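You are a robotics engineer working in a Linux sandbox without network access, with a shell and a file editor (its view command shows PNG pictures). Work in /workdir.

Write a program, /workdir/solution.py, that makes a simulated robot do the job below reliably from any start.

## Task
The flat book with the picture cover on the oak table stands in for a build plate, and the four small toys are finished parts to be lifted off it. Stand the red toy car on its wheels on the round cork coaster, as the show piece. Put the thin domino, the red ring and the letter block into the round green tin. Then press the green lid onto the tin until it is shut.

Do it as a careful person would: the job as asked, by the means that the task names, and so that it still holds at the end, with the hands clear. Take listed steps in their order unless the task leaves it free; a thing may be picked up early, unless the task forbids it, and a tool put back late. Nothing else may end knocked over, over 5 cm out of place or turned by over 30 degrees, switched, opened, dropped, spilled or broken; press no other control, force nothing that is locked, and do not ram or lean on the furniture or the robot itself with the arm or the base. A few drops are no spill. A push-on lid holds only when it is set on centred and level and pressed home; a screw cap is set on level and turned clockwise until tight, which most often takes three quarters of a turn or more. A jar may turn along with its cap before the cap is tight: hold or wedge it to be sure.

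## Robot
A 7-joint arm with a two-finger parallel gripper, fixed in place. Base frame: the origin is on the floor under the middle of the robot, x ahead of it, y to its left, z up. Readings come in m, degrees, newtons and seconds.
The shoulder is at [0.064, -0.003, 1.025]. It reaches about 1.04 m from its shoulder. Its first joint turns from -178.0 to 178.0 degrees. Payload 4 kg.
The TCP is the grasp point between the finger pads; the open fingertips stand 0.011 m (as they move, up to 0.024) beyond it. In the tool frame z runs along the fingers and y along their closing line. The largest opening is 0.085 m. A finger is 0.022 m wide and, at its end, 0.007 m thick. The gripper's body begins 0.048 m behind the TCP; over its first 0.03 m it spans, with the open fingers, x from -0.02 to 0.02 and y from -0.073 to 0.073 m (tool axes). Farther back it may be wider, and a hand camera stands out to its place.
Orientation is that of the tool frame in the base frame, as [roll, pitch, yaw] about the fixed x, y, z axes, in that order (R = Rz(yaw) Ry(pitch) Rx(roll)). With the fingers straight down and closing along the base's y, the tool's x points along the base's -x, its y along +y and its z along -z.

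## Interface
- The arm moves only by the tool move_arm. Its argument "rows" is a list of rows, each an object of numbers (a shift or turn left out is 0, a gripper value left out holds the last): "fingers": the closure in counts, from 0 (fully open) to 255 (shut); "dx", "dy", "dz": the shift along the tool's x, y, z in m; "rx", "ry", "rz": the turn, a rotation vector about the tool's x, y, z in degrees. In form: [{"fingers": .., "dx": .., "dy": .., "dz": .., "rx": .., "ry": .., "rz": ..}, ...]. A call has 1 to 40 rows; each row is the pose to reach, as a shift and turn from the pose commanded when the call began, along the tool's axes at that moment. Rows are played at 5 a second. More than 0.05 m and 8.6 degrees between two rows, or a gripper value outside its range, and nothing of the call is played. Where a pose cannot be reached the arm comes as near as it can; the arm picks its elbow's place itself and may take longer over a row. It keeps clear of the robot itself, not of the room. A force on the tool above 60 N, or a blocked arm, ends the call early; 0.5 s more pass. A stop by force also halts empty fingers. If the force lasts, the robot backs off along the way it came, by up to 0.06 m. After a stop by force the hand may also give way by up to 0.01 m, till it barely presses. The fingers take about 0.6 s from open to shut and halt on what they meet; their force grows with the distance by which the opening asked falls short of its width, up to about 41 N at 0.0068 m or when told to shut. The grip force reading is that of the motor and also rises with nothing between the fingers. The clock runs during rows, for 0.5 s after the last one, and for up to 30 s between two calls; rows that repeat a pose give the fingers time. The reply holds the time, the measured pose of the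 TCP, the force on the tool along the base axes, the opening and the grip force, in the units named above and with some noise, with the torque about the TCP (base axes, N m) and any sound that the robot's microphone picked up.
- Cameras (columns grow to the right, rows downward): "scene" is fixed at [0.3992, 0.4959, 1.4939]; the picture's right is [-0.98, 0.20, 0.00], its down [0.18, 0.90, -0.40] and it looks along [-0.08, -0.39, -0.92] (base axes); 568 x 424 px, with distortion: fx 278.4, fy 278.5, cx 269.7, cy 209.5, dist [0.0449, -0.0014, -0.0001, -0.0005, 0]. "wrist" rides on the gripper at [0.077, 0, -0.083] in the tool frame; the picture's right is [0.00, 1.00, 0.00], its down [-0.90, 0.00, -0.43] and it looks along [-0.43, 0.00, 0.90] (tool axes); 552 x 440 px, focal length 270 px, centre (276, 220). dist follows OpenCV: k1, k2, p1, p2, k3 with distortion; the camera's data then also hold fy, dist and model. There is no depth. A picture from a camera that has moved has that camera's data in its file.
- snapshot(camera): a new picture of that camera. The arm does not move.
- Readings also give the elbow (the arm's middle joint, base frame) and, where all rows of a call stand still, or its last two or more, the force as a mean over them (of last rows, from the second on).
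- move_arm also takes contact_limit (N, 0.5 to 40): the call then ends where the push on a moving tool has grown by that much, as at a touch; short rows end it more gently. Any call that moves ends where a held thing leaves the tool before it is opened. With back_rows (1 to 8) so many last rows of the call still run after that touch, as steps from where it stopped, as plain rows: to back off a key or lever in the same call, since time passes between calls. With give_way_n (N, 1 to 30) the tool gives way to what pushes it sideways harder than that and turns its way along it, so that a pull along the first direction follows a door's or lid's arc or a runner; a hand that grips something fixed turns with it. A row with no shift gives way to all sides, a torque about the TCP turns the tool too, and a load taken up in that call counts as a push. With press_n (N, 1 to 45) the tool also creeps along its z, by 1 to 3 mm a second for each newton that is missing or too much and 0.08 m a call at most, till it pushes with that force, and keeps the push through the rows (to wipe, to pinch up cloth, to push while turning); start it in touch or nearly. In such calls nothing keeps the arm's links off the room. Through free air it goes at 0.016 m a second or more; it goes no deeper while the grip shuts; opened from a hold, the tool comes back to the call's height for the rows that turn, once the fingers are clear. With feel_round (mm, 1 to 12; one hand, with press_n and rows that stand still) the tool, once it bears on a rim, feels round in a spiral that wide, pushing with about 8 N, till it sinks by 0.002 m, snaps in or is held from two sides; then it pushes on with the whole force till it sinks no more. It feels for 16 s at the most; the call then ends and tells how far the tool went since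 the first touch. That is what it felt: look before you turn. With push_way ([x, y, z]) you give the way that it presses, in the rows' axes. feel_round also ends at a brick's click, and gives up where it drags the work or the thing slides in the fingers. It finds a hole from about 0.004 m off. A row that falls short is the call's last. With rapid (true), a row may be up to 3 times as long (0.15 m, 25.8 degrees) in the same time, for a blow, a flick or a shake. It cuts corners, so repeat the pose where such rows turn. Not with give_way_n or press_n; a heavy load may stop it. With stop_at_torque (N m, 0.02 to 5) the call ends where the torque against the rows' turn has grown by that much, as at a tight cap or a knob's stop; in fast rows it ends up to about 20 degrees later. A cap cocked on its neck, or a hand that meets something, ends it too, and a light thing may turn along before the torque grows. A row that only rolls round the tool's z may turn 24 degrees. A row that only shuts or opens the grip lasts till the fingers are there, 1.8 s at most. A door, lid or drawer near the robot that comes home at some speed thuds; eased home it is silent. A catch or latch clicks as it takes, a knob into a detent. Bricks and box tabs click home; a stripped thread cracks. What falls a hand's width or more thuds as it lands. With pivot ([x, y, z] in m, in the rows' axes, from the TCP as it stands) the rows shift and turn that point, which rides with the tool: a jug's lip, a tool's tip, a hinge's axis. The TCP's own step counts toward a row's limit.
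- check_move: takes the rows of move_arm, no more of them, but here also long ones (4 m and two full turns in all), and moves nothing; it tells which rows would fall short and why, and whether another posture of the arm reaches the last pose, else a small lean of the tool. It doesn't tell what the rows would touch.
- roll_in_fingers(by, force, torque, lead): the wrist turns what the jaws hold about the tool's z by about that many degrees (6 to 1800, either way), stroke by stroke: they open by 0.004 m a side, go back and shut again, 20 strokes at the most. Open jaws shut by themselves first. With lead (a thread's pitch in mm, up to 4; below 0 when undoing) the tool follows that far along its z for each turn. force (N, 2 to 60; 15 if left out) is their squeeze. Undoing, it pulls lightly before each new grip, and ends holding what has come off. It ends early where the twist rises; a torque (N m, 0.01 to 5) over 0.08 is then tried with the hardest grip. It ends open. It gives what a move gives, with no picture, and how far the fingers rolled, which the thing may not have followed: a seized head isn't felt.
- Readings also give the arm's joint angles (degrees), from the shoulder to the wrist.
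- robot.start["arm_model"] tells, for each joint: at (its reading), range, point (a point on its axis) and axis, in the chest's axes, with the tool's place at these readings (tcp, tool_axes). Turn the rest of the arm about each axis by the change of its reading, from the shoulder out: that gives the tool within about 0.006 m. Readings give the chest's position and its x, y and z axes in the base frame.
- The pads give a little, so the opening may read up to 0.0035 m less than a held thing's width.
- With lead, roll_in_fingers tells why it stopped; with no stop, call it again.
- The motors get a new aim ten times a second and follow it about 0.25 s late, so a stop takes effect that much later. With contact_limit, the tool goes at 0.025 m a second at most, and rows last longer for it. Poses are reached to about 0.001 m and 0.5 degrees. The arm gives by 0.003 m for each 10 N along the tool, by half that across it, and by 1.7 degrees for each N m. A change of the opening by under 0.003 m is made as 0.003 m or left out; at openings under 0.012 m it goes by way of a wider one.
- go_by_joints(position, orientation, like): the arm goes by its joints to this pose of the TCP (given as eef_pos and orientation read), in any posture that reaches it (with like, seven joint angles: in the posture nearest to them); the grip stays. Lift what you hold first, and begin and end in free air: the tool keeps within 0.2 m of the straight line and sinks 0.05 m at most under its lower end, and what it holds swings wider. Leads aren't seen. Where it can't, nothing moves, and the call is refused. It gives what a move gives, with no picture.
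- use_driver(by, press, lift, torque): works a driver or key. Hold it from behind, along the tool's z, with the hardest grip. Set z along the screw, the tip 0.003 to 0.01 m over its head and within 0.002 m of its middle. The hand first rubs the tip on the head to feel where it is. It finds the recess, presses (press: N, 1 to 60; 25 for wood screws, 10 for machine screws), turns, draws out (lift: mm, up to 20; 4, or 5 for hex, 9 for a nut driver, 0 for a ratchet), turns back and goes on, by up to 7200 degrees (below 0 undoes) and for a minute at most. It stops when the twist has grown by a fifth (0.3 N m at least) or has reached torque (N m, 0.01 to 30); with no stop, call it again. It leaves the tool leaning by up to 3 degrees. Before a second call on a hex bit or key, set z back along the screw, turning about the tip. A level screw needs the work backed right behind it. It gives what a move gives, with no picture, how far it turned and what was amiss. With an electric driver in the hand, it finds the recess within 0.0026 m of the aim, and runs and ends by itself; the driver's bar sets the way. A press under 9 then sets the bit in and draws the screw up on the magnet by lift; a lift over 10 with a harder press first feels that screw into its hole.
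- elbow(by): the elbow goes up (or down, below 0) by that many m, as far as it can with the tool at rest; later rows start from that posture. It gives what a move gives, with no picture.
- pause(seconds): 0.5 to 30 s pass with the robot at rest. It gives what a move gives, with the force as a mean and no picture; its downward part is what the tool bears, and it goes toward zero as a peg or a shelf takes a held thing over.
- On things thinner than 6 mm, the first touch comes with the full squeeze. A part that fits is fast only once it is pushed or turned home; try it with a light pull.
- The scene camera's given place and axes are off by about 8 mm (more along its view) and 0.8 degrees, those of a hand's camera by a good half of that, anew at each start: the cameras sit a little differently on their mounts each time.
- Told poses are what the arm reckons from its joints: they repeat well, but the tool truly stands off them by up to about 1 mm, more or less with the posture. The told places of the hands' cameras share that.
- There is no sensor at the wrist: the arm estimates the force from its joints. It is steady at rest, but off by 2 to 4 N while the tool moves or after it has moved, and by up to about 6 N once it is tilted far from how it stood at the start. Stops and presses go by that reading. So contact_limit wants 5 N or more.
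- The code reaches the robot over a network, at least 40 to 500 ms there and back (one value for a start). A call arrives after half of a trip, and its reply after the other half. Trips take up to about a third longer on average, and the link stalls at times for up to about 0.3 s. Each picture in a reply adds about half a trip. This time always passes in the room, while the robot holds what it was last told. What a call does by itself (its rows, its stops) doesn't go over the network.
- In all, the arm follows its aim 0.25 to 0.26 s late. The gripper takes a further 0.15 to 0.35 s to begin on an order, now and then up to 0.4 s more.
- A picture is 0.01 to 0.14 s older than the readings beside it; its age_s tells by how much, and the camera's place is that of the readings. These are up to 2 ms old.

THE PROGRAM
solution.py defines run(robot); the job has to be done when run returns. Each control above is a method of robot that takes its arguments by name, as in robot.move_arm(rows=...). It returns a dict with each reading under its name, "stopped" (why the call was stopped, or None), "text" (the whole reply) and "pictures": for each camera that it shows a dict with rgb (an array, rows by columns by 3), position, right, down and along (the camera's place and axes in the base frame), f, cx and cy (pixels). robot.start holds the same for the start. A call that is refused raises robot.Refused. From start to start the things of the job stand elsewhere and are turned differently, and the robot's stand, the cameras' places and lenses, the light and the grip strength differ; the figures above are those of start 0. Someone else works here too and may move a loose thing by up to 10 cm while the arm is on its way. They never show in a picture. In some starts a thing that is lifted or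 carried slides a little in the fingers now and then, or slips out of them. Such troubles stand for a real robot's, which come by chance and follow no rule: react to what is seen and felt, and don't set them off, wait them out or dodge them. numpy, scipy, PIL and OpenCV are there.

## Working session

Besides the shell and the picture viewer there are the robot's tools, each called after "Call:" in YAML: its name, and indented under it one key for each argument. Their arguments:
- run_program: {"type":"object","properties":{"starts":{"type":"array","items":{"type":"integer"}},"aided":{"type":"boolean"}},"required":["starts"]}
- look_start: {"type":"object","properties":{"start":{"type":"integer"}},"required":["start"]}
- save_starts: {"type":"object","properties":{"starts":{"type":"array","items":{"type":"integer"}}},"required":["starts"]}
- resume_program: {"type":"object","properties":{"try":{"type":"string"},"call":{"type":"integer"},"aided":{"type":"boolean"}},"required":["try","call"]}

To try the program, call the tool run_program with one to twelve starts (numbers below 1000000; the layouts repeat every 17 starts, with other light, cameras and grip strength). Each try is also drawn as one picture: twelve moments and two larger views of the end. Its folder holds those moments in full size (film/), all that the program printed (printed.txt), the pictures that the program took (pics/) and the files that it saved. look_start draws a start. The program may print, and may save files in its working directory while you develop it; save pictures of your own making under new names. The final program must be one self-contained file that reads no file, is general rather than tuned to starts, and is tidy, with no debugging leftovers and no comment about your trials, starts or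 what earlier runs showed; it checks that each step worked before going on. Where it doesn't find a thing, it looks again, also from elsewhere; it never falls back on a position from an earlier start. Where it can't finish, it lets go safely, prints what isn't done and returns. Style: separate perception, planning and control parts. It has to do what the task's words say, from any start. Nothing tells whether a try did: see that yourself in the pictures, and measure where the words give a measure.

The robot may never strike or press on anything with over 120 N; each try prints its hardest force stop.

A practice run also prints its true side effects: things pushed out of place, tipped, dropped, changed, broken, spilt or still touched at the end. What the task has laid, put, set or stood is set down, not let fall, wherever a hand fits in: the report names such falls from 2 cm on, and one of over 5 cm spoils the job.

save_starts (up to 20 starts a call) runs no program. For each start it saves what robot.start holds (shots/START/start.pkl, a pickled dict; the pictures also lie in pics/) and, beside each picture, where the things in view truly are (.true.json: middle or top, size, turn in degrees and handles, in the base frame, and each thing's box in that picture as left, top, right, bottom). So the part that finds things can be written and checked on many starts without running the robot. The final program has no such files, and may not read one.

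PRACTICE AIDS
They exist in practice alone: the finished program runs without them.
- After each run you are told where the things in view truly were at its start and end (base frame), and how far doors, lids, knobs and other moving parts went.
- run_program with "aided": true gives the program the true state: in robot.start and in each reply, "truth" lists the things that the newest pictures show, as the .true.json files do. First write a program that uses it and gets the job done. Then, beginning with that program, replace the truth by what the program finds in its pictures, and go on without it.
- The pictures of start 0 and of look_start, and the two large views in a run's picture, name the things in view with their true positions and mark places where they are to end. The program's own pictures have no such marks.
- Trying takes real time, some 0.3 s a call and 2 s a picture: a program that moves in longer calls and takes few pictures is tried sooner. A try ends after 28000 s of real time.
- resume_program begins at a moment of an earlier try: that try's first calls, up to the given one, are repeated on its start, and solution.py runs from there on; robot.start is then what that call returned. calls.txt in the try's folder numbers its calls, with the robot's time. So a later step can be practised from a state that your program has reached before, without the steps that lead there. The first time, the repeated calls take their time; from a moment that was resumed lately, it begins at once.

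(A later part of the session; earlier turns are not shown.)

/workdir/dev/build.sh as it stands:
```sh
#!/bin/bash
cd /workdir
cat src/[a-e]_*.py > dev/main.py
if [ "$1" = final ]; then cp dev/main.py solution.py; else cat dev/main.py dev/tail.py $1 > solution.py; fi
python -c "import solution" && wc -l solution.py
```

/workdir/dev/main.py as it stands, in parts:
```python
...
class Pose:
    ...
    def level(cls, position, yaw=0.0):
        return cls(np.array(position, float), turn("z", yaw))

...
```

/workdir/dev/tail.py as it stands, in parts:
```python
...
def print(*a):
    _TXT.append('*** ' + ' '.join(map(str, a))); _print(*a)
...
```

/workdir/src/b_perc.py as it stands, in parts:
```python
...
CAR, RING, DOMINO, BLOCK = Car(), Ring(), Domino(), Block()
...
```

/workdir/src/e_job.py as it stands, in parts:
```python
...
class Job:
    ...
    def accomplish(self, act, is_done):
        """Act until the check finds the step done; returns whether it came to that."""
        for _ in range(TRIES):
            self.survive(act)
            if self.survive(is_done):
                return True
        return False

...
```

```bash
cd /workdir && cat src/c_plan.py src/d_ctrl.py
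```

```text
# ======================================================================================
# Planning
# ======================================================================================

CLUTTER_TOP = TABLE_TOP + 0.035   # flat things that lie about stay under this height
CAMERA_LEAN = 25                  # the lean of the hand at which its camera looks straight down
FINGER_HALF_WIDTH = 0.011
HAND_HANG, HAND_GIRTH = 0.025, 0.09   # how far the empty hand reaches under and round the TCP
HAND_BACK = np.vstack([circle(0.045, z, count=12) for z in (-0.08, -0.12, -0.16)]
                      + [rectangle(0.03, 0.08, -0.068) + [0.08, 0.0, 0.0]])


@dataclass(frozen=True)
class Hold:
    """How the fingers take a thing. Heights count from its foot."""
    width: float
    play: float         # by how much the fingers open wider than that
    height: float       # where the pads are to hold it
    tips: float         # how far down the shut fingertips reach
    period: float       # the turn after which it offers the same grip
    length: float = 0.0     # of the gripped sides, if it may be taken askew and swing into line
    release: float = 0.012  # by how much the fingers open to let it go


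HOLDS = {
    CAR: Hold(width=0.036, play=0.034, height=0.036, tips=0.023, period=180, release=0.025),
    DOMINO: Hold(width=0.024, play=0.02, height=0.004, tips=0.001, period=180, length=0.022),
    RING: Hold(width=0.058, play=0.02, height=0.011, tips=0.003, period=15),
    BLOCK: Hold(width=0.034, play=0.02, height=0.017, tips=0.008, period=90, length=0.034),
    LID: Hold(width=0.021, play=0.024, height=0.029, tips=LID.top + 0.003, period=15,
              release=0.025),
}

# Each toy's usual place in the tin: its direction from the tin's middle, and its distance.
SLOTS = {DOMINO: (0, 0.045), RING: (120, 0.033), BLOCK: (240, 0.045)}


@dataclass(frozen=True, eq=False)
class Grasp:
    tool: Pose
    opening: float


def hand_pose(position, heading, lean=0.0):
    """The tool with its fingers down, its camera toward heading and its tips swung that way."""
    return Pose(np.array(position, float), turn("z", heading) @ turn("x", 180) @ turn("y", lean))


def heading_of(tool):
    return bearing(tool.axes[:, 1]) + 90.0


def hand_clearance(grasp, obstacles):
    """The least gap between the hand and the upright cylinders round these things."""
    points = np.vstack([HAND_BACK] + [(part[:, None] + part[None]).reshape(-1, 3) / 2
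                                      for part in finger_parts(grasp.opening)])
    points, least = grasp.tool.apply(points), np.inf
    for shape, pose in obstacles.items():
        beside = np.linalg.norm((points - pose.position)[:, :2], axis=1) - shape.radius
        if shape is TIN and level_distance(grasp.tool.position, pose.position) < TIN.radius:
            beside = -beside - TIN.wall
        above = points[:, 2] - pose.position[2] - shape.height
        least = min(least, np.maximum(beside, above).min())
    return least


def route(start, goal, obstacles, hang, girth):
    """Poses that lead up, over whatever stands between, and down to the goal.

    hang and girth tell how far the hand and its load reach under and round the TCP.
    """
    if level_distance(start.position, goal.position) < 0.012 and start.angle_to(goal) < 10:
        return [goal]
    line = np.linspace(start.position, goal.position, 40)
    tops = [pose.position[2] + shape.height for shape, pose in obstacles.items()
            if min(level_distance(point, pose.position) for point in line) < shape.radius + girth]
    cruise = max(tops + [CLUTTER_TOP]) + hang + 0.018
    return [end.raised(max(0.0, cruise - end.position[2])) for end in (start, goal)] + [goal]


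def is_same_place(shape, one, other):
    """Whether two sightings show a thing that has stayed where it was."""
    period = HOLDS[shape].period if shape in (CAR, DOMINO, BLOCK) else 1.0
    return (level_distance(one.position, other.position) < 0.007
            and abs(wrapped(one.yaw - other.yaw, period)) < 7.0)


def stands_on_coaster(car, coaster):
    """Whether the car is level with all four wheels on the cork."""
    farthest = max(level_distance(wheel, coaster.position) for wheel in car.apply(CAR.wheels))
    rise = car.position[2] - coaster.position[2] - COASTER.height
    return farthest < COASTER.radius - 0.002 and abs(rise) < 0.008 and car.tilt < 8


def lies_in_tin(toy, tin):
    return (level_distance(toy.position, tin.position) < TIN.radius - 0.008
            and toy.position[2] < tin.position[2] + TIN.height - 0.02)


def covers(lid, tin):
    return level_distance(lid.position, tin.position) < LID.radius + TIN.radius - 0.02


def sits_on_tin(lid, tin):
    return (level_distance(lid.position, tin.position) < 0.008 and lid.tilt < 2.5
            and abs(lid.position[2] - tin.position[2] - LID.seat) < 0.005)


class Planner:
    """Chooses hand poses that this arm can reach."""

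    def __init__(self, start):
        model = start["arm_model"]
        base, shoulder, elbow, wrist = (np.array(model["point"][joint]) for joint in (0, 1, 3, 5))
        self.shoulder = at_height(base, shoulder[2]) + start["chest position"]
        self.upper_arm, self.forearm = (np.linalg.norm(elbow - end) for end in (shoulder, wrist))
        self.hand_length = np.linalg.norm(wrist - model["tcp"])
        self.camera = Pose.of_tool(start).inverse() @ Pose.of_camera(start["pictures"]["wrist"])

    def azimuth(self, point):
        return bearing(point - self.shoulder)

    def wrist(self, tool):
        return tool.position - self.hand_length * tool.axes[:, 2]

    def overreach(self, tool):
        """How much farther from the shoulder the wrist would have to be than it can."""
        span = self.upper_arm + self.forearm - 0.015
        return max(0.0, np.linalg.norm(self.wrist(tool) - self.shoulder) - span)

    def is_cramped(self, tool):
        """Whether the elbow would be folded tight, or the upper arm stand nearly upright."""
        wrist = self.wrist(tool)
        elbow = self.shoulder + self.upper_arm * turn("z", self.azimuth(wrist)) @ turn("y", 10) @ UP
        return (np.linalg.norm(wrist - elbow) < self.forearm
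                or np.linalg.norm(wrist - self.shoulder) < 0.8 * self.forearm)

    def swing(self, start, goal):
        """The turn about the vertical between two tool poses, the way that the wrist allows."""
        start, goal = (self.azimuth(tool.position)
                       + wrapped(heading_of(tool) - self.azimuth(tool.position))
                       for tool in (start, goal))
        return goal - start

    def steps(self, start, goal, pace):
        """Poses on the straight way to the goal, one for each row of the arm."""
        swing, shift = self.swing(start, goal), goal.position - start.position
        rest = Rotation.from_matrix((turn("z", swing) @ start.axes).T @ goal.axes)
        angle = abs(swing) + np.degrees(rest.magnitude())
        count = int(np.ceil(max(np.linalg.norm(shift) / pace, angle / 7.5, 1)))
        return [Pose(start.position + part * shift, turn("z", part * swing) @ start.axes
                     @ Rotation.from_rotvec(part * rest.as_rotvec()).as_matrix())
                for part in np.arange(1, count + 1) / count]

    def viewpoint(self, target, distance, swing=0.0, lean=CAMERA_LEAN):
        """The tool pose whose camera looks at a point, leaning more or less to suit the arm."""
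        for _ in range(7):
            tool = hand_pose(np.zeros(3), self.azimuth(target) + swing, lean)
            camera = tool @ self.camera
            tool = tool.shifted(target - distance * camera.axes[:, 2] - camera.position)
            if self.overreach(tool):
                lean, swing = min(lean + 5, 55), 0.7 * swing
            elif self.is_cramped(tool):
                lean = max(lean - 5, 0)
        return tool

    def resting_pose(self, toward):
        """A pose high over the table, well within reach, in the direction of a point."""
        heading = self.azimuth(toward)
        return hand_pose(self.table_point(heading, 0.48) + 0.34 * UP, heading, 10)

    def table_point(self, azimuth, distance):
        return at_height(self.shoulder + distance * level_vector(azimuth), TABLE_TOP)

    def overviews(self):
        return [self.viewpoint(self.table_point(azimuth, 0.54), 0.45, lean=29)
                for azimuth in (-20, 15, 50)]

    def calibration_views(self, target):
        return [self.viewpoint(target, 0.27, swing, lean)
                for swing, lean in ((-75, 25), (-5, 0), (70, 40))]

    def search_views(self, shape, last_seen):
        """Viewpoints over a thing's last place, then round that place, then all over the table."""
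        grid = [self.table_point(azimuth, distance)
                for azimuth in range(-30, 71, 25) for distance in (0.38, 0.66)]
        views = []
        if last_seen is not None:
            top = last_seen.position + shape.height * UP
            outward = self.azimuth(top)
            views = [self.viewpoint(top, 0.21), self.viewpoint(top, 0.27, 40, 40),
                     self.viewpoint(top, 0.27, -40, 10)]
            views += [self.viewpoint(top + 0.09 * level_vector(outward + side), 0.28)
                      for side in (180, 90, -90)]
            grid.sort(key=lambda point: level_distance(point, top))
        return views + [self.viewpoint(point + shape.height * UP, 0.31) for point in grid]

    def lean_to_reach(self, point):
        """The least lean with which the car can be set down here, even if the place shifts."""
        heading = self.azimuth(point)
        farther = point + 0.09 * level_vector(heading) + 0.07 * UP
        return next((lean for lean in range(CAMERA_LEAN, 50, 5)
                     if not self.overreach(hand_pose(farther, heading, lean))), 50)

    def grasp(self, shape, pose, obstacles, least_lean, heading_now, failed_headings):
        """The best way to take a thing: within reach, clear of its neighbours, and not askew."""
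        hold, outward = HOLDS[shape], self.azimuth(pose.position)
        first = outward if shape in (RING, LID) else pose.yaw
        skews = (0, -15, 15, -30, 30) if hold.length else (0,)
        choices = []
        for turns, skew, extra_lean in itertools.product(
                np.arange(0, 360, hold.period), skews, (-20, -10, 0, 5, 10, 15, 25)):
            heading, lean = first + turns + skew, least_lean + extra_lean
            if abs(wrapped(heading - outward)) > 125 or lean > 55 or 0 <= lean < least_lean:
                continue
            grasp = Grasp(pose @ grip_on(hold, heading - pose.yaw, lean),
                          hold.width + hold.play + hold.length * abs(np.sin(np.radians(skew))))
            cost = (1000 * max(0.0, 0.005 - hand_clearance(grasp, obstacles))
                    + 3000 * self.overreach(grasp.tool.raised(0.11))
                    + 0.25 * (abs(skew) + abs(extra_lean))
                    + 0.02 * abs(wrapped(heading - outward))
                    + 0.01 * abs(wrapped(heading - heading_now))
                    + sum(8 for failed in failed_headings if abs(wrapped(heading - failed)) < 12))
            choices.append((cost, grasp))
        return min(choices, key=lambda choice: choice[0])[1]

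    def set_down_pose(self, foot, grip, swing=0.0):
        """The tool pose, facing away from the robot, that stands a held thing level on a point.

        grip is the thing's pose in the tool's frame.
        """
        yaw = self.azimuth(foot) + swing - heading_of(grip.inverse())
        return Pose.level(foot, yaw) @ grip.inverse()

    def slot_pose(self, toy, tin, grip, contents):
        """The tool pose that rests a held toy on a free place in the tin, clear of the wall.

        contents holds the poses of the toys in it, counted from the middle of its foot.
        """
        usual, distance = SLOTS[toy]
        taken = {other: pose.shifted(tin.position) for other, pose in contents.items()}
        choices = []
        for step, flip in itertools.product(range(-180, 180, 15), (0, 180)):
            direction = self.azimuth(tin.position) + usual + step
            foot = tin.position + distance * level_vector(direction) + TIN.floor * UP
            swing = wrapped(direction + flip - self.azimuth(foot))
            if abs(swing) > 100:
                continue
            tool = self.set_down_pose(foot, grip, swing)
            letting_go = Grasp(tool, HOLDS[toy].width + HOLDS[toy].release)
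            overlaps = [max(0.0, toy.radius + other.radius - level_distance(foot, pose.position))
                        for other, pose in taken.items()]
            cost = (1000 * max(0.0, 0.002 - hand_clearance(letting_go, taken | {TIN: tin}))
                    + 1000 * np.linalg.norm(overlaps) + 0.02 * abs(step) + 0.01 * abs(swing))
            choices.append((cost, tool))
        return min(choices, key=lambda choice: choice[0])[1]


def grip_on(hold, heading, lean):
    """The tool's pose in the frame of the thing that it holds."""
    tool = hand_pose(hold.height * UP, heading, lean)
    sine, cosine = np.sin(np.radians(lean)), np.cos(np.radians(lean))
    to_tips = (hold.height - hold.tips - FINGER_HALF_WIDTH * abs(sine)) / cosine
    return tool.shifted((to_tips - fingertip_reach(hold.width)) * tool.axes[:, 2])


# ======================================================================================
# Control
# ======================================================================================

# Paces, as the way of one row.
BRISK, STEADY, CAREFUL, CREEPING = 0.04, 0.022, 0.005, 0.001
# How near a move has to come to its goal.
ROUGHLY, EXACTLY = 0.004, 0.0012


class Setback(Exception):
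    """Something went otherwise than planned, so the step has to be taken up anew."""


class Slip(Setback):
    """The held thing has left the fingers."""


class OutOfReach(Setback):
    """The arm has come as near as it can, which is not near enough."""


class Arm:
    """The robot's calls, with poses in the base frame and a watch on the grip."""

    def __init__(self, robot, planner):
        self.robot, self.planner = robot, planner
        self.readings = robot.start
        self.held_width = None
        self.heard_snap = False     # whether a push fit has snapped home, and not popped off since

    @property
    def tool(self):
        return Pose.of_tool(self.readings)

    @property
    def opening(self):
        return self.readings["width"]

    @property
    def is_wound_up(self):
        """Whether the shoulder has wound round so far that its joints may run to their ends."""
        _, forward_lean, twist, *_ = self.readings["joint angles"]
        return forward_lean < 0 or abs(twist) > 55

    def picture(self):
        return self.robot.snapshot(camera="wrist")["pictures"]["wrist"]

    def _call(self, control, **arguments):
        """Use one of the robot's controls; returns why it stopped early, if it did."""
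        try:
            self.readings = control(**arguments)
        except self.robot.Refused as refusal:
            raise Setback(f"the arm refused a move ({refusal})") from refusal
        for sound in re.findall(r"\b(snap|pop)\b", self.readings["text"]):
            self.heard_snap = sound == "snap"
        stopped = self.readings["stopped"] or ""
        if self.held_width and ("left the tool" in stopped or self.opening < self.held_width / 2):
            self.held_width = None
            raise Slip("the thing slipped out of the fingers")
        return stopped

    def _play(self, goal, pace, **options):
        """Go straight to the goal; returns why the arm stopped on the way, if it did."""
        poses = self.planner.steps(self.tool, goal, pace)
        per_call = 39 if self.tool.angle_to(poses[0]) < 4 else 22    # under half a turn
        for first in range(0, len(poses), per_call):
            back = self.tool.inverse()
            rows = [as_row(back @ pose) for pose in poses[first:first + per_call]]
            stopped = self._call(self.robot.move_arm, rows=rows + rows[-1:], **options)
            if stopped:
                return stopped
        return ""

    def unfold(self, tool):
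        """Go to a pose in free air by the joints, elbow up and wrist untwisted."""
        angles = Rotation.from_matrix(tool.axes).as_euler("xyz", degrees=True)
        posture = [self.planner.azimuth(tool.position), 10, 0, 95, 0, 60, 0]
        self._call(self.robot.go_by_joints, position=tool.position.tolist(),
                   orientation=angles.tolist(), like=posture)

    def move(self, goal, pace, tolerance=ROUGHLY):
        """Go straight to a pose through free air."""
        for _ in range(3):
            miss = np.linalg.norm(goal.position - self.tool.position)
            if miss < tolerance and self.tool.angle_to(goal) < 800 * tolerance:
                return
            stopped = self._play(goal, pace)
            if stopped:
                raise Setback(f"the arm was stopped ({stopped})")
        if np.linalg.norm(goal.position - self.tool.position) > 0.01:
            raise OutOfReach("the arm can't reach there")

    def feel_toward(self, goal, pace, force):
        """Go straight to a pose unless something is in the way; returns whether it touched."""
        return bool(self._play(goal, pace, contact_limit=force))

    def _set_fingers(self, opening):
        counts = float(np.clip(255 * (1 - opening / FULL_OPENING), 0, 255))
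        self._call(self.robot.move_arm, rows=[{"fingers": counts}] * 2)

    def open(self, opening):
        self.held_width = None
        if abs(opening - self.opening) > 0.003:
            self._set_fingers(opening)

    def grip(self, width):
        """Shut the fingers; returns whether they now hold a thing of that width."""
        self._set_fingers(0.0)
        self.held_width = width if abs(self.opening - width) < 0.005 else None
        return self.held_width is not None

    def press_down(self, force, **options):
        """Push straight down with a force."""
        way = self.tool.axes.T @ -UP
        self._call(self.robot.move_arm, rows=[{}] * 10, press_n=force, push_way=way.tolist(),
                   **options)


def as_row(change):
    turned = Rotation.from_matrix(change.axes).as_rotvec(degrees=True)
    return dict(zip(("dx", "dy", "dz", "rx", "ry", "rz"), [*change.position.tolist(), *turned.tolist()]))
```

```bash
cd /workdir && cat src/e_job.py; ls dev runs 2>/dev/null
```

```text
# ======================================================================================
# The job
# ======================================================================================

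TOYS = (DOMINO, RING, BLOCK)
HOVER = 0.05        # the height over a grasp or a set-down from which the hand takes a last look
NEARBY = 0.13       # how far from its last place a thing is sought first
SLIDE = 0.014       # how much lower than it was gripped a thing may come to hang
TOUCH, BUMP = 5, 8  # the forces that end a creeping and a careful move
TRIES = 6


@dataclass(frozen=True, eq=False)
class Load:
    shape: Shape
    grip: Pose      # the thing's pose in the tool's frame
    origin: Pose    # the tool's pose when it took the thing


class Job:
    def __init__(self, robot):
        self.planner = Planner(robot.start)
        self.arm = Arm(robot, self.planner)
        self.mount_error = np.zeros(6)
        self.places = {}            # where each thing that is not in the hand was last seen
        self.failed_headings = {shape: [] for shape in HOLDS}
        self.contents = {}          # the poses of the toys in the tin, from the middle of its foot
        self.fallen = set()         # the things that have fallen and not been set down since
        self.load = None
        self.lid_origin = None      # the tool's pose when it took the lid off the table
        self.is_calibrated = False

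    # ---- Moving and looking

    def travel(self, goal, tolerance=ROUGHLY):
        """Go to a pose over the things on the table."""
        hang, girth, pace = HAND_HANG, HAND_GIRTH, BRISK
        if self.load:
            body = (self.arm.tool @ self.load.grip).apply(self.load.shape.envelope)
            hang = max(hang, self.arm.tool.position[2] - body[:, 2].min())
            girth, pace = max(girth, self.load.shape.radius + 0.02), STEADY
        *corners, end = route(self.arm.tool, goal, self.places, hang, girth)
        for corner in corners:
            self.arm.move(corner, pace)
        self.arm.move(end, pace, tolerance)

    def look(self):
        return View(self.arm.picture(), self.arm.tool, self.arm.opening, self.mount_error)

    def look_past_load(self):
        view = self.look()
        if self.load:
            for sag in (0.0, SLIDE):
                held = (self.arm.tool @ self.load.grip).raised(-sag)
                view.hide(held.apply(self.load.shape.envelope))
        return view

    def look_from(self, viewpoint):
        """Take a picture from a viewpoint, or from as near to it as the arm gets."""
        def reaches(goal):
            with suppress(OutOfReach):
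                self.travel(goal)
                return True
            return False

        if (not reaches(viewpoint) or self.arm.is_wound_up) and not self.load:
            rest = self.planner.resting_pose(viewpoint.position)
            reaches(self.arm.tool.raised(rest.position[2] - self.arm.tool.position[2]))
            self.arm.unfold(rest)
            reaches(viewpoint)
        return self.look_past_load()

    def spot(self, shape, views, near=None, within=NEARBY):
        """Find a thing in these views and note its place; returns the pose or None."""
        pose = find(shape, views, near, within)
        if pose is not None:
            self.places[shape] = pose
        return pose

    def locate(self, shape):
        """Look for a thing from one viewpoint after another; returns its pose and the view."""
        for viewpoint in self.planner.search_views(shape, self.places.get(shape)):
            view = self.look_from(viewpoint)
            if shape is COASTER and CAR in self.places:
                view.hide(self.places[CAR].apply(CAR.envelope))
            pose = self.spot(shape, [view])
            if pose is not None:
                return pose, view
        raise Setback(f"the {shape.name} is nowhere to be seen")

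    def place_of(self, shape):
        return self.places.get(shape) or self.locate(shape)[0]

    def approach(self, shape, hand_for):
        """Go to hand_for(the thing's pose), and follow the thing until it is seen to stay."""
        pose = self.place_of(shape)
        for _ in range(TRIES):
            self.travel(hand_for(pose))
            seen = self.spot(shape, [self.look_past_load()], pose.position) or self.locate(shape)[0]
            if is_same_place(shape, seen, pose):
                self.travel(hand_for(seen))
                return seen
            pose = seen
        raise Setback(f"the {shape.name} does not stay in one place")

    def has_moved(self, shape, pose, by):
        """Whether one more look shows the thing farther than that from this pose."""
        seen = self.spot(shape, [self.look_past_load()], pose.position)
        return seen is not None and level_distance(seen.position, pose.position) > by

    # ---- Taking and setting down

    def choose_grasp(self, shape, pose, least_lean):
        others = {other: place for other, place in self.places.items() if other is not shape}
        return self.planner.grasp(shape, pose, others, least_lean, heading_of(self.arm.tool),
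                                  self.failed_headings[shape])

    def measure(self, shape, least_lean):
        """Look at a thing from afar and from over its grasp; returns the pose that fits both."""
        for _ in range(TRIES):
            from_afar, far_view = self.locate(shape)
            self.travel(self.choose_grasp(shape, from_afar, least_lean).tool.raised(HOVER))
            close_view = self.look()
            pose = self.spot(shape, [close_view], from_afar.position)
            if pose is not None and is_same_place(shape, pose, from_afar):
                self.places[shape] = refine(shape, pose, [far_view, close_view])
                return self.places[shape]
            if pose is None:
                self.failed_headings[shape].append(heading_of(self.arm.tool))
        raise Setback(f"the {shape.name} can't be made out from close by")

    def pick(self, shape, least_lean=0):
        """Take a thing and lift it a little."""
        self.arm.open(FULL_OPENING)
        pose = self.measure(shape, least_lean)
        grasp = self.choose_grasp(shape, pose, least_lean)
        self.arm.open(grasp.opening)
        self.travel(grasp.tool.raised(HOVER), EXACTLY)
        self.straddle(shape, grasp)
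        if self.has_moved(shape, pose, by=0.012):
            raise Setback(f"the {shape.name} has moved")
        if not self.arm.grip(HOLDS[shape].width):
            self.failed_headings[shape].append(heading_of(grasp.tool))
            self.arm.open(grasp.opening)
            raise Setback(f"the fingers did not catch the {shape.name}")
        del self.places[shape]
        grip = grasp.tool.inverse() @ pose
        self.load = Load(shape, grip, self.arm.tool)
        self.arm.move(self.arm.tool.raised(0.03), 2 * CAREFUL)

    def straddle(self, shape, grasp):
        """Lower the open fingers round a thing. For a thin one they feel for what it lies on."""
        hold = HOLDS[shape]
        blocked = self.arm.feel_toward(grasp.tool.raised(0.005), CAREFUL, BUMP)
        depth = 0.012 if shape is DOMINO else 0.0
        if not blocked and self.arm.feel_toward(grasp.tool.raised(-depth), CREEPING, TOUCH):
            forward_swing = fingertip_reach(hold.width) - fingertip_reach(grasp.opening)
            rise = self.arm.tool.position[2] + forward_swing + 0.001 - grasp.tool.position[2]
            blocked = rise > 0.006
            if not blocked:
                self.arm.move(grasp.tool.raised(rise), CAREFUL, EXACTLY)
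        if blocked:
            self.failed_headings[shape].append(heading_of(grasp.tool))
            raise Setback(f"something is in the way of the fingers at the {shape.name}")

    def regard_load(self):
        """See how the held thing truly sits between the fingers."""
        shape, tool, view = self.load.shape, self.arm.tool, self.look()
        sighting = fit(shape, tool @ self.load.grip, [view], shape.freedom, doubt=0.01)
        if sighting.support >= shape.least_support:
            self.load = Load(shape, tool.inverse() @ sighting.pose, self.load.origin)

    def lower(self, goal):
        """Lower the load until it rests; returns how far over the goal the tool then is."""
        self.arm.move(Pose(at_height(goal.position, self.arm.tool.position[2]), goal.axes),
                      CAREFUL, EXACTLY)
        if not (self.arm.feel_toward(goal.raised(SLIDE), CAREFUL, BUMP)
                or self.arm.feel_toward(goal.raised(-0.02), CREEPING, TOUCH)):
            raise Setback(f"the {self.load.shape.name} came to rest on nothing")
        return self.arm.tool.position[2] - goal.position[2]

    def release(self, rise):
        """Let go of the load where it rests and draw the hand straight up."""
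        shape = self.load.shape
        self.places[shape] = self.arm.tool @ self.load.grip
        self.fallen.discard(shape)
        self.load = None
        self.arm.open(HOLDS[shape].width + HOLDS[shape].release)
        self.arm.move(self.arm.tool.raised(rise), STEADY)

    def recover(self):
        """After a setback, put back what is still held and bring the empty hand up."""
        if self.load and self.arm.held_width:
            self.arm.move(self.arm.tool.raised(0.02), CAREFUL)
            self.travel(self.load.origin.raised(0.03))
            self.lower(self.load.origin)
            self.release(0.03)
        if self.load:
            lost_at = (self.arm.tool @ self.load.grip).position
            self.places[self.load.shape] = Pose.level(at_height(lost_at, TABLE_TOP + 0.015))
            if lost_at[2] > TABLE_TOP + 0.02:
                self.fallen.add(self.load.shape)
            self.load = None
        clear = TABLE_TOP + TIN.height + LID.height + HAND_HANG
        self.arm.move(self.arm.tool.raised(max(0.01, clear - self.arm.tool.position[2])), STEADY)

    # ---- The steps, and the checks of their results

    def survey(self):
        """Look over the table, learn how the camera sits on the hand, and find the things."""
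        viewpoints = self.planner.overviews()
        self.arm.unfold(viewpoints[0])
        overviews = [self.look_from(viewpoint) for viewpoint in viewpoints]
        car = self.spot(CAR, overviews) or self.locate(CAR)[0]
        close_views = [self.look_from(viewpoint)
                       for viewpoint in self.planner.calibration_views(car.position)]
        self.mount_error, matches = estimate_mount_error(overviews + close_views)
        self.is_calibrated = matches >= 80
        for shape in (TIN, LID, COASTER):
            self.spot(shape, overviews)
        for toy in TOYS:
            self.spot(toy, close_views, car.position, 0.22)

    def stand_car(self):
        def on_coaster(coaster):
            return self.planner.set_down_pose(coaster.position + COASTER.height * UP, self.load.grip)

        def short_of_coaster(coaster):
            back = -0.11 * level_vector(self.planner.azimuth(coaster.position))
            return on_coaster(coaster).shifted(back).raised(HOVER)

        self.pick(CAR, self.planner.lean_to_reach(self.place_of(COASTER).position))
        for _ in range(TRIES):
            coaster = self.approach(COASTER, short_of_coaster)
            self.travel(on_coaster(coaster).raised(0.025))
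            if not self.has_moved(COASTER, coaster, by=0.006):
                break
        if self.lower(on_coaster(coaster)) > SLIDE + 0.004:
            raise Setback("something is in the way over the coaster")
        self.release(0.06)

    def car_is_standing(self):
        self.arm.open(FULL_OPENING)
        car, view = self.locate(CAR)
        view.hide(car.apply(CAR.envelope))
        return stands_on_coaster(car, self.spot(COASTER, [view]) or self.locate(COASTER)[0])

    def stow(self, toy):
        def in_slot(tin):
            return self.planner.slot_pose(toy, tin, self.load.grip, self.contents)

        over_rim = TIN.height + 0.02
        self.place_of(TIN)
        self.pick(toy)
        tin = self.approach(TIN, lambda tin: in_slot(tin).raised(over_rim))
        self.arm.move(in_slot(tin).raised(0.035), STEADY)
        if self.lower(in_slot(tin)) > 0.03:
            raise Setback("something is in the way in the tin")
        self.release(over_rim)

    def is_stowed(self, toy):
        self.arm.open(FULL_OPENING)
        pose, view = self.locate(toy)
        tin = self.spot(TIN, [view]) or self.locate(TIN)[0]
        if lies_in_tin(pose, tin):
            self.contents[toy] = pose.shifted(-tin.position)
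        return toy in self.contents

    def shut_tin(self):
        def on_tin():
            return self.planner.set_down_pose(tin.position + LID.seat * UP, self.load.grip)

        def over_tin(tin):
            return self.planner.viewpoint(tin.position + TIN.height * UP, 0.2)

        self.arm.open(FULL_OPENING)
        is_covered = self.lid_origin is not None and covers(self.locate(LID)[0], self.places[TIN])
        tin = self.places[TIN] if is_covered else self.approach(TIN, over_tin)
        self.pick(LID)
        if is_covered:
            self.load = replace(self.load, origin=self.lid_origin)
        self.lid_origin = self.load.origin
        self.travel(on_tin().raised(0.035))
        self.regard_load()
        if self.lower(on_tin()) > 0.006:
            raise Setback("the lid does not slip over the rim")
        for force in (15, 28, 42):
            if not self.arm.heard_snap:
                self.arm.press_down(force)
        self.arm.press_down(4)
        if not self.arm.heard_snap:
            raise Setback("the lid does not snap home")
        self.release(0.06)

    def tin_is_shut(self):
        self.arm.open(FULL_OPENING)
        return self.arm.heard_snap and sits_on_tin(self.locate(LID)[0], self.places[TIN])

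    def accomplish(self, act, is_done):
        """Act until the check finds the step done; returns whether it came to that."""
        for _ in range(TRIES):
            self.survive(act)
            if self.survive(is_done):
                return True
        return False

    def survive(self, action):
        """Returns the action's result, or None after recovering from a setback."""
        for recovery in (None, *[self.recover] * 3):
            try:
                return recovery() if recovery else action()
            except Setback as setback:
                print(f"Setback: {setback}.")
        return None

    def withdraw(self):
        self.survive(self.recover)
        self.survive(partial(self.travel, self.planner.overviews()[1]))


def run(robot):
    job = Job(robot)
    steps = [("surveying the table", job.survey, lambda: job.is_calibrated),
             ("standing the car on the coaster", job.stand_car, job.car_is_standing),
             *[(f"putting the {toy.name} into the tin", partial(job.stow, toy),
                partial(job.is_stowed, toy)) for toy in TOYS],
             ("shutting the tin", job.shut_tin, job.tin_is_shut)]
    for index, (_, act, is_done) in enumerate(steps):
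        if not job.accomplish(act, is_done):
            print("Not done: " + "; ".join(name for name, _, _ in steps[index:]) + ".")
            break
    else:
        if job.survive(job.car_is_standing) or job.accomplish(job.stand_car, job.car_is_standing):
            print("Done: the car stands on the coaster, and the toys are in the shut tin.")
        else:
            print("Not done: the car no longer stands on the coaster.")
    for shape in job.fallen:
        print(f"The {shape.name} slipped from the fingers and lies where it fell.")
    job.withdraw()
dev:
aided1.py
b1.py
b2.py
bench.py
build.sh
cam.py
ed.py
feat.py
feat2.pkl
feat2.py
feat3.pkl
feat3.py
fp.py
hook.py
inhand.py
joints.py
lib0.py
lib1.py
load.py
logsheet.py
main.py
mkhook.py
mont.py
mounts.pkl
pics.py
res.pkl
sheet.py
summ.py
t1.py
t2.py
t3.py
t4.py
t5.py
t_cal.py
t_carmodel.py
t_dims.py
t_find.py
t_model.py
t_show.py
tail.py
v.png

runs:
002_start0
003_start0
004_start0
005_start1
005_start2
005_start3
005_start4
005_start5
005_start6
005_start7
005_start8
006_start0
007_start1
007_start10
007_start13
007_start16
007_start25
007_start7
008_start1
008_start11
008_start12
008_start13
008_start14
008_start15
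008_start19
008_start20
008_start21
008_start22
008_start23
008_start9
009_start11
010_start11
011_start12
012_start12
013_start12
```

```bash
cd /workdir && cat dev/tail.py; echo ------; cat dev/mkhook.py; echo ------; cat dev/hook.py; echo ------; cat dev/b1.py; echo -----; cat dev/b2.py; echo ----; cat dev/summ.py; echo -----; cat dev/pics.py; echo ----; cat dev/ed.py; dev/build.sh; ls runs/013_start12; tail -20 runs/013_start12/calls.txt
```

```text
# ---- development logging ----
import pickle, time, sys as _sys, traceback
_LOG, _TXT = [], []
class _Spy:
    def __init__(s, robot):
        s.r = robot; s.start = dict(robot.start); s.Refused = robot.Refused; s.last = robot.start
        if 'wrist' not in s.start.get('pictures', {}): s.start['pictures'] = robot.snapshot(camera='wrist')['pictures']
    def _tag(s):
        f = _sys._getframe(2); names = []
        while f:
            if isinstance(f.f_locals.get('self'), Job) and f.f_code.co_name not in ('survive', 'accomplish', 'look', 'look_past_load'):
                sh = f.f_locals.get('shape') or f.f_locals.get('toy')
                names.append(f.f_code.co_name + (':' + sh.name.split()[-1] if isinstance(sh, Shape) else ''))
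            f = f.f_back
        return '>'.join(names[::-1])
    def __getattr__(s, name):
        def call(**kw):
            tag = s._tag()
            r = getattr(s.r, name)(**kw)
            if name == 'snapshot':
                _LOG.append(dict(pictures={c: dict(p, rgb=cv2.imencode('.png', np.asarray(p['rgb']))[1]) for c, p in r['pictures'].items()}, truth=r.get('truth', []), state={k: v for k, v in s.last.items() if k not in ('pictures', 'truth')}, tag=tag, mount=_JOB[0].mount_error.copy()))
                _TXT.append(f'PIC {len(_LOG) - 1} {tag}')
            else:
                s.last = r
                ex = [l for l in r['text'].split('\n') if l.split(':')[0] not in ('clock', 'eef_pos', 'orientation', 'force', 'wrist_torque', 'width', 'finger_force', 'joint angles', 'elbow', 'chest position', 'chest axes', "joints allow a turn about the tool's z of")]
                t = Pose.of_tool(r)
                _TXT.append(f"{r['clock']:6.1f} {tag} n{len(kw.get('rows', []))} {' '.join(f'{k}={v}' for k, v in kw.items() if k in ('contact_limit', 'press_n', 'feel_round'))} p={r['eef_pos']} h={heading_of(t):.1f} t={t.tilt:.1f} F={r['force']} w={r['width']} {ex or ''}")
            return r
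        return call
def _fmt(p): return 'None' if p is None else f'{p.position.round(4).tolist()} yaw {p.yaw:.1f} tilt {p.tilt:.1f}'
_NAMES = {CAR: 'toy car', RING: 'red ring', DOMINO: 'domino', BLOCK: 'letter block', COASTER: 'coaster', TIN: 'games tin', LID: 'lid'}
def _truth(shape):
    for t in _LOG[-1]['truth']:
        if t['name'] == _NAMES.get(shape) and 'size' in t and not (shape is LID and t['size'][0] < 0.19):
            return np.array(t['centre']) - UP * {CAR: 0.036}.get(shape, shape.height / 2), t['yaw'], t['tilt']
def _err(shape, p):
    t = _truth(shape)
    if t is None: return ''
    if p is None: return f' TRUE {t[0].round(3).tolist()} {t[1]} {t[2]}'
    return f' err {((p.position - t[0]) * 1000).round(1).tolist()} tyaw {t[1]} ttilt {t[2]}'
_find, _fit, _init, _run, _print, _JOB = find, fit, Job.__init__, run, print, []
def find(shape, views, near=None, within=None):
    t = time.time(); p = _find(shape, views, near, within)
    _LOG[-1].setdefault('finds', []).append((shape.name, near, within, p and (p.position, p.axes)))
    _TXT.append(f'   find {shape.name} {_fmt(p)}{_err(shape, p)} ({time.time() - t:.1f}s)')
    return p
def fit(shape, guess, views, *a, **k):
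    s = _fit(shape, guess, views, *a, **k)
    if isinstance(_sys._getframe(1).f_locals.get('self'), Job):
        _TXT.append(f'   fit{len(views)} {shape.name} {_fmt(s.pose)} sup {s.support:.2f} seen {s.seen:.2f} guess {_fmt(guess)}{_err(shape, s.pose)}')
    return s
_refine = refine
def refine(shape, pose, views):
    p = _refine(shape, pose, views); _TXT.append(f'   fit2 {shape.name} {_fmt(p)} {"UNREFINED" if p is pose else ""}{_err(shape, p)}')
    return p
def _new_init(self, robot):
    _JOB[:] = [self]; _init(self, robot)
Job.__init__ = _new_init
def print(*a):
    _TXT.append('*** ' + ' '.join(map(str, a))); _print(*a)
def run(robot):
    try:
        _run(_Spy(robot))
    except Exception:
        _TXT.append(traceback.format_exc()); raise
    finally:
        pickle.dump(_LOG, open('log.pkl', 'wb')); open('log.txt', 'w').write('\n'.join(_TXT) + '\n')
------
from load import *
# usage: mkhook.py run pic body.py ; writes dev/hook.py, which restores the job's state as at that picture and runs body(job)
L=load_log(sys.argv[1]); i=int(sys.argv[2]); T={}
for l in L[:i+1]:
    for n,near,w,p in l.get('finds',[]):
        if p: T[n]=(p[0].tolist(),p[1].tolist())
open('dev/hook.py','w').write(f'''
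def _run(robot):
    job = Job(robot); job.mount_error = np.array({L[i]['mount'].tolist()}); job.is_calibrated = True
    job.places = {{s: Pose(np.array(p[0]), np.array(p[1])) for s in _NAMES for n, p in {T}.items() if n == s.name}}
    body(job)
'''+open(sys.argv[3]).read())
------

def _run(robot):
    job = Job(robot); job.mount_error = np.array([0.0015647953325133228, 0.001464701738579963, -0.0030140672008587078, -0.005790838982075336, -0.0025175358337869032, -0.004913742292437264]); job.is_calibrated = True
    job.places = {s: Pose(np.array(p[0]), np.array(p[1])) for s in _NAMES for n, p in {'toy car': ([0.4352085348803186, 0.5127842372819029, 0.764821573087879], [[0.5880114785768285, -0.8088525830223043, 1.9621318697999486e-07], [0.8088525830223281, 0.5880114785768077, -1.567670380670821e-07], [1.1425817480940874e-08, 2.508883609577467e-07, 0.9999999999999686]]), 'tin': ([0.506725614921234, -0.0730073181909625, 0.7598775881338229], [[0.999635714954407, 0.02698957921253762, 1.233560492333091e-06], [-0.026989579210220133, 0.9996357149535036, -1.8582427417760257e-06], [-1.2832643143670725e-06, 1.8242725331156929e-06, 0.9999999999975125]]), 'lid': ([0.7732321468405998, 0.10954581820273494, 0.7556190898347858], [[0.999803207530028, -0.019706698901285104, -0.002278646765461107], [0.01969355534764449, 0.9997900790751021, -0.005653464492709265], [0.0023895795523315136, 0.005607477277274508, 0.9999814228815193]]), 'coaster': ([0.43365083608157573, 0.5126212970158618, 0.7599930192368085], [[0.9943174221392511, 0.10645592529471563, -8.840235944611774e-09], [-0.10645592529471563, 0.9943174221392511, 1.4693297771519768e-09], [8.946419476538919e-09, -5.198846989829432e-10, 0.9999999999999999]]), 'domino': ([0.480687053289658, 0.38674567724557846, 0.7758909819638713], [[-0.005172776567130454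, -0.9999866211017959, -4.581846229111838e-09], [0.9999866211017435, -0.005172776567128699, -3.2396000785544094e-07], [3.239319727606655e-07, -6.2575576663793335e-09, 0.9999999999999477]]), 'red ring': ([0.5753908755104808, 0.360225261095462, 0.7736366361382936], [[0.9998932554757065, -0.014610874518376279, -4.06409587787181e-08], [0.014610874518378662, 0.9998932554757056, 5.8997868517232034e-08], [3.9774610125149454e-08, -5.9585370766845284e-08, 0.9999999999999974]]), 'letter block': ([0.5761177682174126, 0.2394326785446458, 0.7724136954172688], [[0.9999997968839368, 0.0006373633775414614, -1.0035257220302764e-07], [-0.0006373633775423801, 0.9999997968839418, -9.123524614881929e-09], [1.0034673681934512e-07, 9.187483816111913e-09, 0.9999999999999949]])}.items() if n == s.name}
    body(job)
def body(job):
    a = job.arm
    a.held_width = None
    spot = np.array([0.60, 0.40, 0.93])
    a.move(hand_pose(a.tool.position * [1, 1, 0] + [0, 0, 0.95], heading_of(a.tool), 0), BRISK)
    a.move(hand_pose([0.62, 0.12, 0.95], 12, 0), BRISK)
    a.move(hand_pose([0.66, 0.25, 0.95], 22, 70), BRISK)
    a.move(hand_pose([0.69, 0.27, 0.90], 22, 105), BRISK)
    a.open(0.05); a.robot.pause(seconds=1.5)
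    a.move(hand_pose([0.66, 0.25, 0.97], 22, 60), BRISK)
    a.open(0.085)
    p = np.array([0.69, 0.27, 0.76])
    for d, s, l in ((0.3, 0, 25), (0.21, 0, 25), (0.27, 40, 40)):
        job.spot(DOMINO, [job.look_from(job.planner.viewpoint(p, d, s, l))])
------
def body(job):
    tin = job.places[TIN]
    job.contents = {t: job.places[t].shifted(-tin.position) for t in (DOMINO, RING)}
    job.arm.open(0.05); job.arm.robot.pause(seconds=1.5)
    job.places[BLOCK] = Pose.level(at_height(job.arm.tool.position, 0.77)); job.fallen.add(BLOCK)
    print(job.is_stowed(BLOCK))
    job.stow(BLOCK)
    print(job.is_stowed(BLOCK))
-----
def body(job):
    a = job.arm
    a.held_width = None
    spot = np.array([0.60, 0.40, 0.93])
    a.move(hand_pose(a.tool.position * [1, 1, 0] + [0, 0, 0.95], heading_of(a.tool), 0), BRISK)
    a.move(hand_pose([0.62, 0.12, 0.95], 12, 0), BRISK)
    a.move(hand_pose([0.66, 0.25, 0.95], 22, 70), BRISK)
    a.move(hand_pose([0.69, 0.27, 0.90], 22, 105), BRISK)
    a.open(0.05); a.robot.pause(seconds=1.5)
    a.move(hand_pose([0.66, 0.25, 0.97], 22, 60), BRISK)
    a.open(0.085)
    p = np.array([0.69, 0.27, 0.76])
    for d, s, l in ((0.3, 0, 25), (0.21, 0, 25), (0.27, 40, 40)):
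        job.spot(DOMINO, [job.look_from(job.planner.viewpoint(p, d, s, l))])
----
import sys,glob,re
# usage: summ.py prefix ; short account of each run's log
for f in sorted(glob.glob(f'runs/{sys.argv[1]}/log.txt')):
    L=open(f).read().split('\n'); pic='';out=[]
    for l in L:
        if l.startswith('PIC'): pic=l[4:]; continue
        if l.startswith('***') and 'Done:' not in l: out.append(f'  [{pic.split()[0]}] {l}')
        elif 'find' in l[:8] and ' None' in l and not re.search(r'(stand_car>has_moved|survey)',pic): out.append(f'  miss {pic} {l[8:60]}')
        elif 'heard' in l: out.append('  '+l.split()[1]+' '+re.sub('.*heard','heard',l))
        elif 'stopped' in l and 'as much as was asked' not in l or 'Error' in l or 'short' in l: out.append('  '+l[:330])
        m=re.search(r'err \[(.*?)\]',l)
        if m and 'survey' not in pic:
            e=[float(x) for x in m.group(1).split(',')]
            if (e[0]**2+e[1]**2)**.5>(2.2 if 'fit' in l[:8] else 5) or abs(e[2])>(4 if 'fit' in l[:8] else 9): out.append(f'  off {pic} {l[3:22]} {e}')
    print(f.split('/')[1],'pics',pic.split()[0]); print('\n'.join(out))
-----
from load import *
# usage: pics.py run:i,j,k ... ; draws the poses that were found
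ims=[]; cols=3
for a in sys.argv[1:]:
    if a.isdigit(): cols=int(a); continue
    run,idx=a.split(':'); L=load_log(run)
    for i in map(int,idx.split(',')):
        l=L[i]; v=view_of(l,l['mount']); im=v.rgb.copy()
        for n,near,w,p in l.get('finds',[]):
            if p: draw(v,[s for s in NAMES.values() if s.name==n][0],Pose(*p),im)
        cv2.putText(im,f"{run[-10:]}:{i} {l['tag'][-34:]}",(5,16),0,0.5,(255,255,0),1); ims.append(im)
sheet(ims,'dev/v.png',cols)
----
def sub(f,a,b):
    s=open(f).read(); assert s.count(a)==1,(f,a,s.count(a)); open(f,'w').write(s.replace(a,b))
H,P,C,D,J='src/a_head.py','src/b_perc.py','src/c_plan.py','src/d_ctrl.py','src/e_job.py'
1468 solution.py
calls.txt
film
film.png
log.pkl
log.txt
pics
printed.txt
solution.py
52 94.0 s snapshot
53 95.9 s move_arm
54 97.5 s move_arm
55 98.8 s move_arm
56 104.0 s move_arm
57 104.1 s snapshot
58 105.3 s move_arm
59 107.4 s move_arm
60 111.1 s move_arm
61 112.9 s move_arm
62 114.2 s move_arm
63 116.3 s pause
64 118.5 s move_arm
65 120.0 s move_arm
66 123.1 s move_arm
67 123.2 s snapshot
68 125.5 s move_arm
69 125.5 s snapshot
70 128.5 s move_arm
71 128.5 s snapshot
```

```bash
cd /workdir && tail -12 runs/013_start12/log.txt | cut -c1-220; cat > dev/b3.py <<'EOF'
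def body(job):
    job.places[DOMINO] = Pose.level([0.69, 0.27, 0.775])
    print(job.accomplish(partial(job.stow, DOMINO), partial(job.is_stowed, DOMINO)))
EOF
python dev/mkhook.py 008_start12 15 dev/b3.py && dev/build.sh dev/hook.py
```

```text
 116.3  n0  p=[0.69, 0.2691, 0.8996] h=22.0 t=75.3 F=[-1.4, 2.9, 0.5] w=0.0499 ['mean force: [-1.4, 2.88, 0.5]']
 118.5  n7  p=[0.6595, 0.2503, 0.9699] h=21.9 t=60.1 F=[-0.2, 0.1, -0.4] w=0.0499 
 120.0  n2  p=[0.6596, 0.2503, 0.9699] h=21.9 t=60.1 F=[-0.1, 0.1, -0.4] w=0.0847 ['mean force: [-0.22, 0.07, -0.38]']
 123.1 look_from>reaches>travel n6  p=[0.6597, 0.2566, 0.9525] h=23.2 t=25.2 F=[-1.1, 0.6, 0.4] w=0.0847 
PIC 0 look_from
   find domino None TRUE [0.681, 0.265, 0.76] -158.0 180 (0.9s)
 125.5 look_from>reaches>travel n4  p=[0.6584, 0.2559, 0.8629] h=23.2 t=24.9 F=[0.2, 0.7, -0.8] w=0.0847 
PIC 1 look_from
   find domino None TRUE [0.681, 0.265, 0.76] -158.0 180 (0.5s)
 128.5 look_from>reaches>travel n9  p=[0.6571, 0.2046, 0.9084] h=63.3 t=39.8 F=[-0.2, 0.0, -0.8] w=0.0847 
PIC 2 look_from
   find domino None TRUE [0.681, 0.265, 0.76] -158.0 180 (0.7s)
1476 solution.py
```

Call:
resume_program:
  try: "013_start12"
  call: 71
  aided: true

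```text
start 12: the program ran to its end; ended at 465 s after 254 calls; force stops 0; side effects: domino was dropped, not set down; domino was let fall 13 cm into its place; picture: runs/014_start12/film.png
truly, at the start (base frame, m): toy car middle [0.48, 0.275, 0.811], turned 90.0 degrees; coaster middle [0.433, 0.513, 0.763], turned -41.0 degrees; red ring middle [0.575, 0.36, 0.786], turned 90.0 degrees; games tin middle [0.505, -0.072, 0.802], turned -53.0 degrees; letter block middle [0.575, 0.24, 0.792], turned 90.0 degrees; domino middle [0.48, 0.385, 0.779], turned 90.0 degrees; rear axle of the toy car middle [0.48, 0.239, 0.791], turned to -0.0 degrees (shut 0.0, open 360.0); front axle of the toy car middle [0.48, 0.311, 0.791], turned to -0.0 degrees (shut 0.0, open 360.0); book middle [0.53, 0.31, 0.767], turned 90.0 degrees; lid middle [0.77, 0.11, 0.777], turned 90.0 degrees
truly, at the end (base frame, m): toy car middle [0.435, 0.514, 0.802], turned 54.0 degrees; coaster middle [0.433, 0.513, 0.763], turned -41.0 degrees; red ring middle [0.575, 0.36, 0.786], turned 90.0 degrees; games tin middle [0.505, -0.072, 0.802], turned -53.0 degrees; letter block middle [0.575, 0.24, 0.792], turned 90.0 degrees; domino middle [0.678, 0.263, 0.764], turned -155.0 degrees; teaspoon middle [0.74, -0.09, 0.767], turned 170.0 degrees; right table drawer middle [0.56, -0.05, 0.65], slid to 0.0 (shut 0.0, open 0.33); mug middle [0.75, -0.21, 0.807], turned -120.0 degrees; lid middle [0.77, 0.11, 0.777], turned 90.0 degrees; mug middle [0.75, -0.37, 0.807], turned -70.0 degrees; book middle [0.53, 0.31, 0.767], turned 90.0 degrees
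truly, parts that move: rear axle of the toy car turns from 0 (shut) to 360 (open) degrees: -0 at the start, -0 to 0.6 on the way, 0.6 at the end; front axle of the toy car turns from 0 (shut) to 360 (open) degrees: -0 at the start, -1.4 to -0 on the way, -1.4 at the end; right table drawer slides from 0 (shut) to 330 (open) mm: 0 at the start, 0 to 0 on the way, 0 at the end
Setback: the domino can't be made out from close by.
Setback: the domino can't be made out from close by.
Setback: the domino can't be made out from close by.
Setback: the domino can't be made out from close by.
Setback: the domino can't be made out from close by.
Setback: the domino can't be made out from close by.
False
```

```bash
cd /workdir && grep -v '^ *[0-9]' runs/014_start12/log.txt | head -50 | cut -c1-200; python dev/pics.py 014_start12:0,1,2,3,4,5
```

```text
PIC 0 stow:domino>pick:domino>measure:domino>locate:domino>look_from
   find domino [0.6786, 0.262, 0.7577] yaw 24.9 tilt 0.0 err [0.6, -1.0, -2.3] tyaw -155.0 ttilt 180 (0.9s)
PIC 1 stow:domino>pick:domino>measure:domino
   find domino None TRUE [0.678, 0.263, 0.76] -155.0 180 (0.4s)
PIC 2 stow:domino>pick:domino>measure:domino>locate:domino>look_from
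   find domino [0.6781, 0.262, 0.76] yaw 25.1 tilt 0.0 err [0.1, -1.0, 0.0] tyaw -155.0 ttilt 180 (0.9s)
PIC 3 stow:domino>pick:domino>measure:domino
   find domino None TRUE [0.678, 0.263, 0.76] -155.0 180 (0.4s)
PIC 4 stow:domino>pick:domino>measure:domino>locate:domino>look_from
   find domino [0.6782, 0.2622, 0.7605] yaw 25.1 tilt 0.0 err [0.2, -0.8, 0.5] tyaw -155.0 ttilt 180 (0.9s)
PIC 5 stow:domino>pick:domino>measure:domino
   find domino None TRUE [0.678, 0.263, 0.76] -155.0 180 (0.5s)
PIC 6 stow:domino>pick:domino>measure:domino>locate:domino>look_from
   find domino [0.6781, 0.262, 0.7602] yaw 25.3 tilt 0.0 err [0.1, -1.0, 0.2] tyaw -155.0 ttilt 180 (0.8s)
PIC 7 stow:domino>pick:domino>measure:domino
   find domino None TRUE [0.678, 0.263, 0.76] -155.0 180 (0.5s)
PIC 8 stow:domino>pick:domino>measure:domino>locate:domino>look_from
   find domino [0.6783, 0.262, 0.7598] yaw 25.2 tilt 0.0 err [0.3, -1.0, -0.2] tyaw -155.0 ttilt 180 (0.9s)
PIC 9 stow:domino>pick:domino>measure:domino
   find domino None TRUE [0.678, 0.263, 0.76] -155.0 180 (0.5s)
PIC 10 stow:domino>pick:domino>measure:domino>locate:domino>look_from
   find domino [0.6784, 0.262, 0.7605] yaw 25.1 tilt 0.0 err [0.4, -1.0, 0.5] tyaw -155.0 ttilt 180 (0.9s)
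PIC 11 stow:domino>pick:domino>measure:domino
   find domino None TRUE [0.678, 0.263, 0.76] -155.0 180 (0.5s)
*** Setback: the domino can't be made out from close by.
PIC 12 is_stowed:domino>locate:domino>look_from
   find domino [0.6783, 0.2621, 0.76] yaw 25.2 tilt 0.0 err [0.3, -0.9, -0.0] tyaw -155.0 ttilt 180 (0.8s)
   find tin None TRUE [0.505, -0.072, 0.76] -53.0 0 (0.1s)
PIC 13 is_stowed:domino>locate:tin>look_from
   find tin [0.5063, -0.0728, 0.7601] yaw 0.1 tilt 0.0 err [1.3, -0.8, 0.6] tyaw -53.0 ttilt 0 (0.2s)
PIC 14 stow:domino>pick:domino>measure:domino>locate:domino>look_from
   find domino [0.6785, 0.2621, 0.7603] yaw 25.3 tilt 0.0 err [0.5, -0.9, 0.3] tyaw -155.0 ttilt 180 (1.0s)
PIC 15 stow:domino>pick:domino>measure:domino
   find domino None TRUE [0.678, 0.263, 0.76] -155.0 180 (0.5s)
PIC 16 stow:domino>pick:domino>measure:domino>locate:domino>look_from
   find domino [0.6783, 0.2621, 0.76] yaw 25.3 tilt 0.0 err [0.3, -0.9, -0.0] tyaw -155.0 ttilt 180 (0.9s)
PIC 17 stow:domino>pick:domino>measure:domino
   find domino None TRUE [0.678, 0.263, 0.76] -155.0 180 (0.5s)
PIC 18 stow:domino>pick:domino>measure:domino>locate:domino>look_from
   find domino [0.6785, 0.262, 0.7602] yaw 25.3 tilt 0.0 err [0.5, -1.0, 0.2] tyaw -155.0 ttilt 180 (0.9s)
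PIC 19 stow:domino>pick:domino>measure:domino
   find domino None TRUE [0.678, 0.263, 0.76] -155.0 180 (0.6s)
PIC 20 stow:domino>pick:domino>measure:domino>locate:domino>look_from
   find domino [0.6784, 0.262, 0.7608] yaw 25.2 tilt 0.0 err [0.4, -1.0, 0.8] tyaw -155.0 ttilt 180 (0.9s)
PIC 21 stow:domino>pick:domino>measure:domino
   find domino None TRUE [0.678, 0.263, 0.76] -155.0 180 (0.5s)
PIC 22 stow:domino>pick:domino>measure:domino>locate:domino>look_from
   find domino [0.6782, 0.262, 0.7606] yaw 25.1 tilt 0.0 err [0.2, -1.0, 0.6] tyaw -155.0 ttilt 180 (0.9s)
PIC 23 stow:domino>pick:domino>measure:domino
   find domino None TRUE [0.678, 0.263, 0.76] -155.0 180 (0.5s)
```

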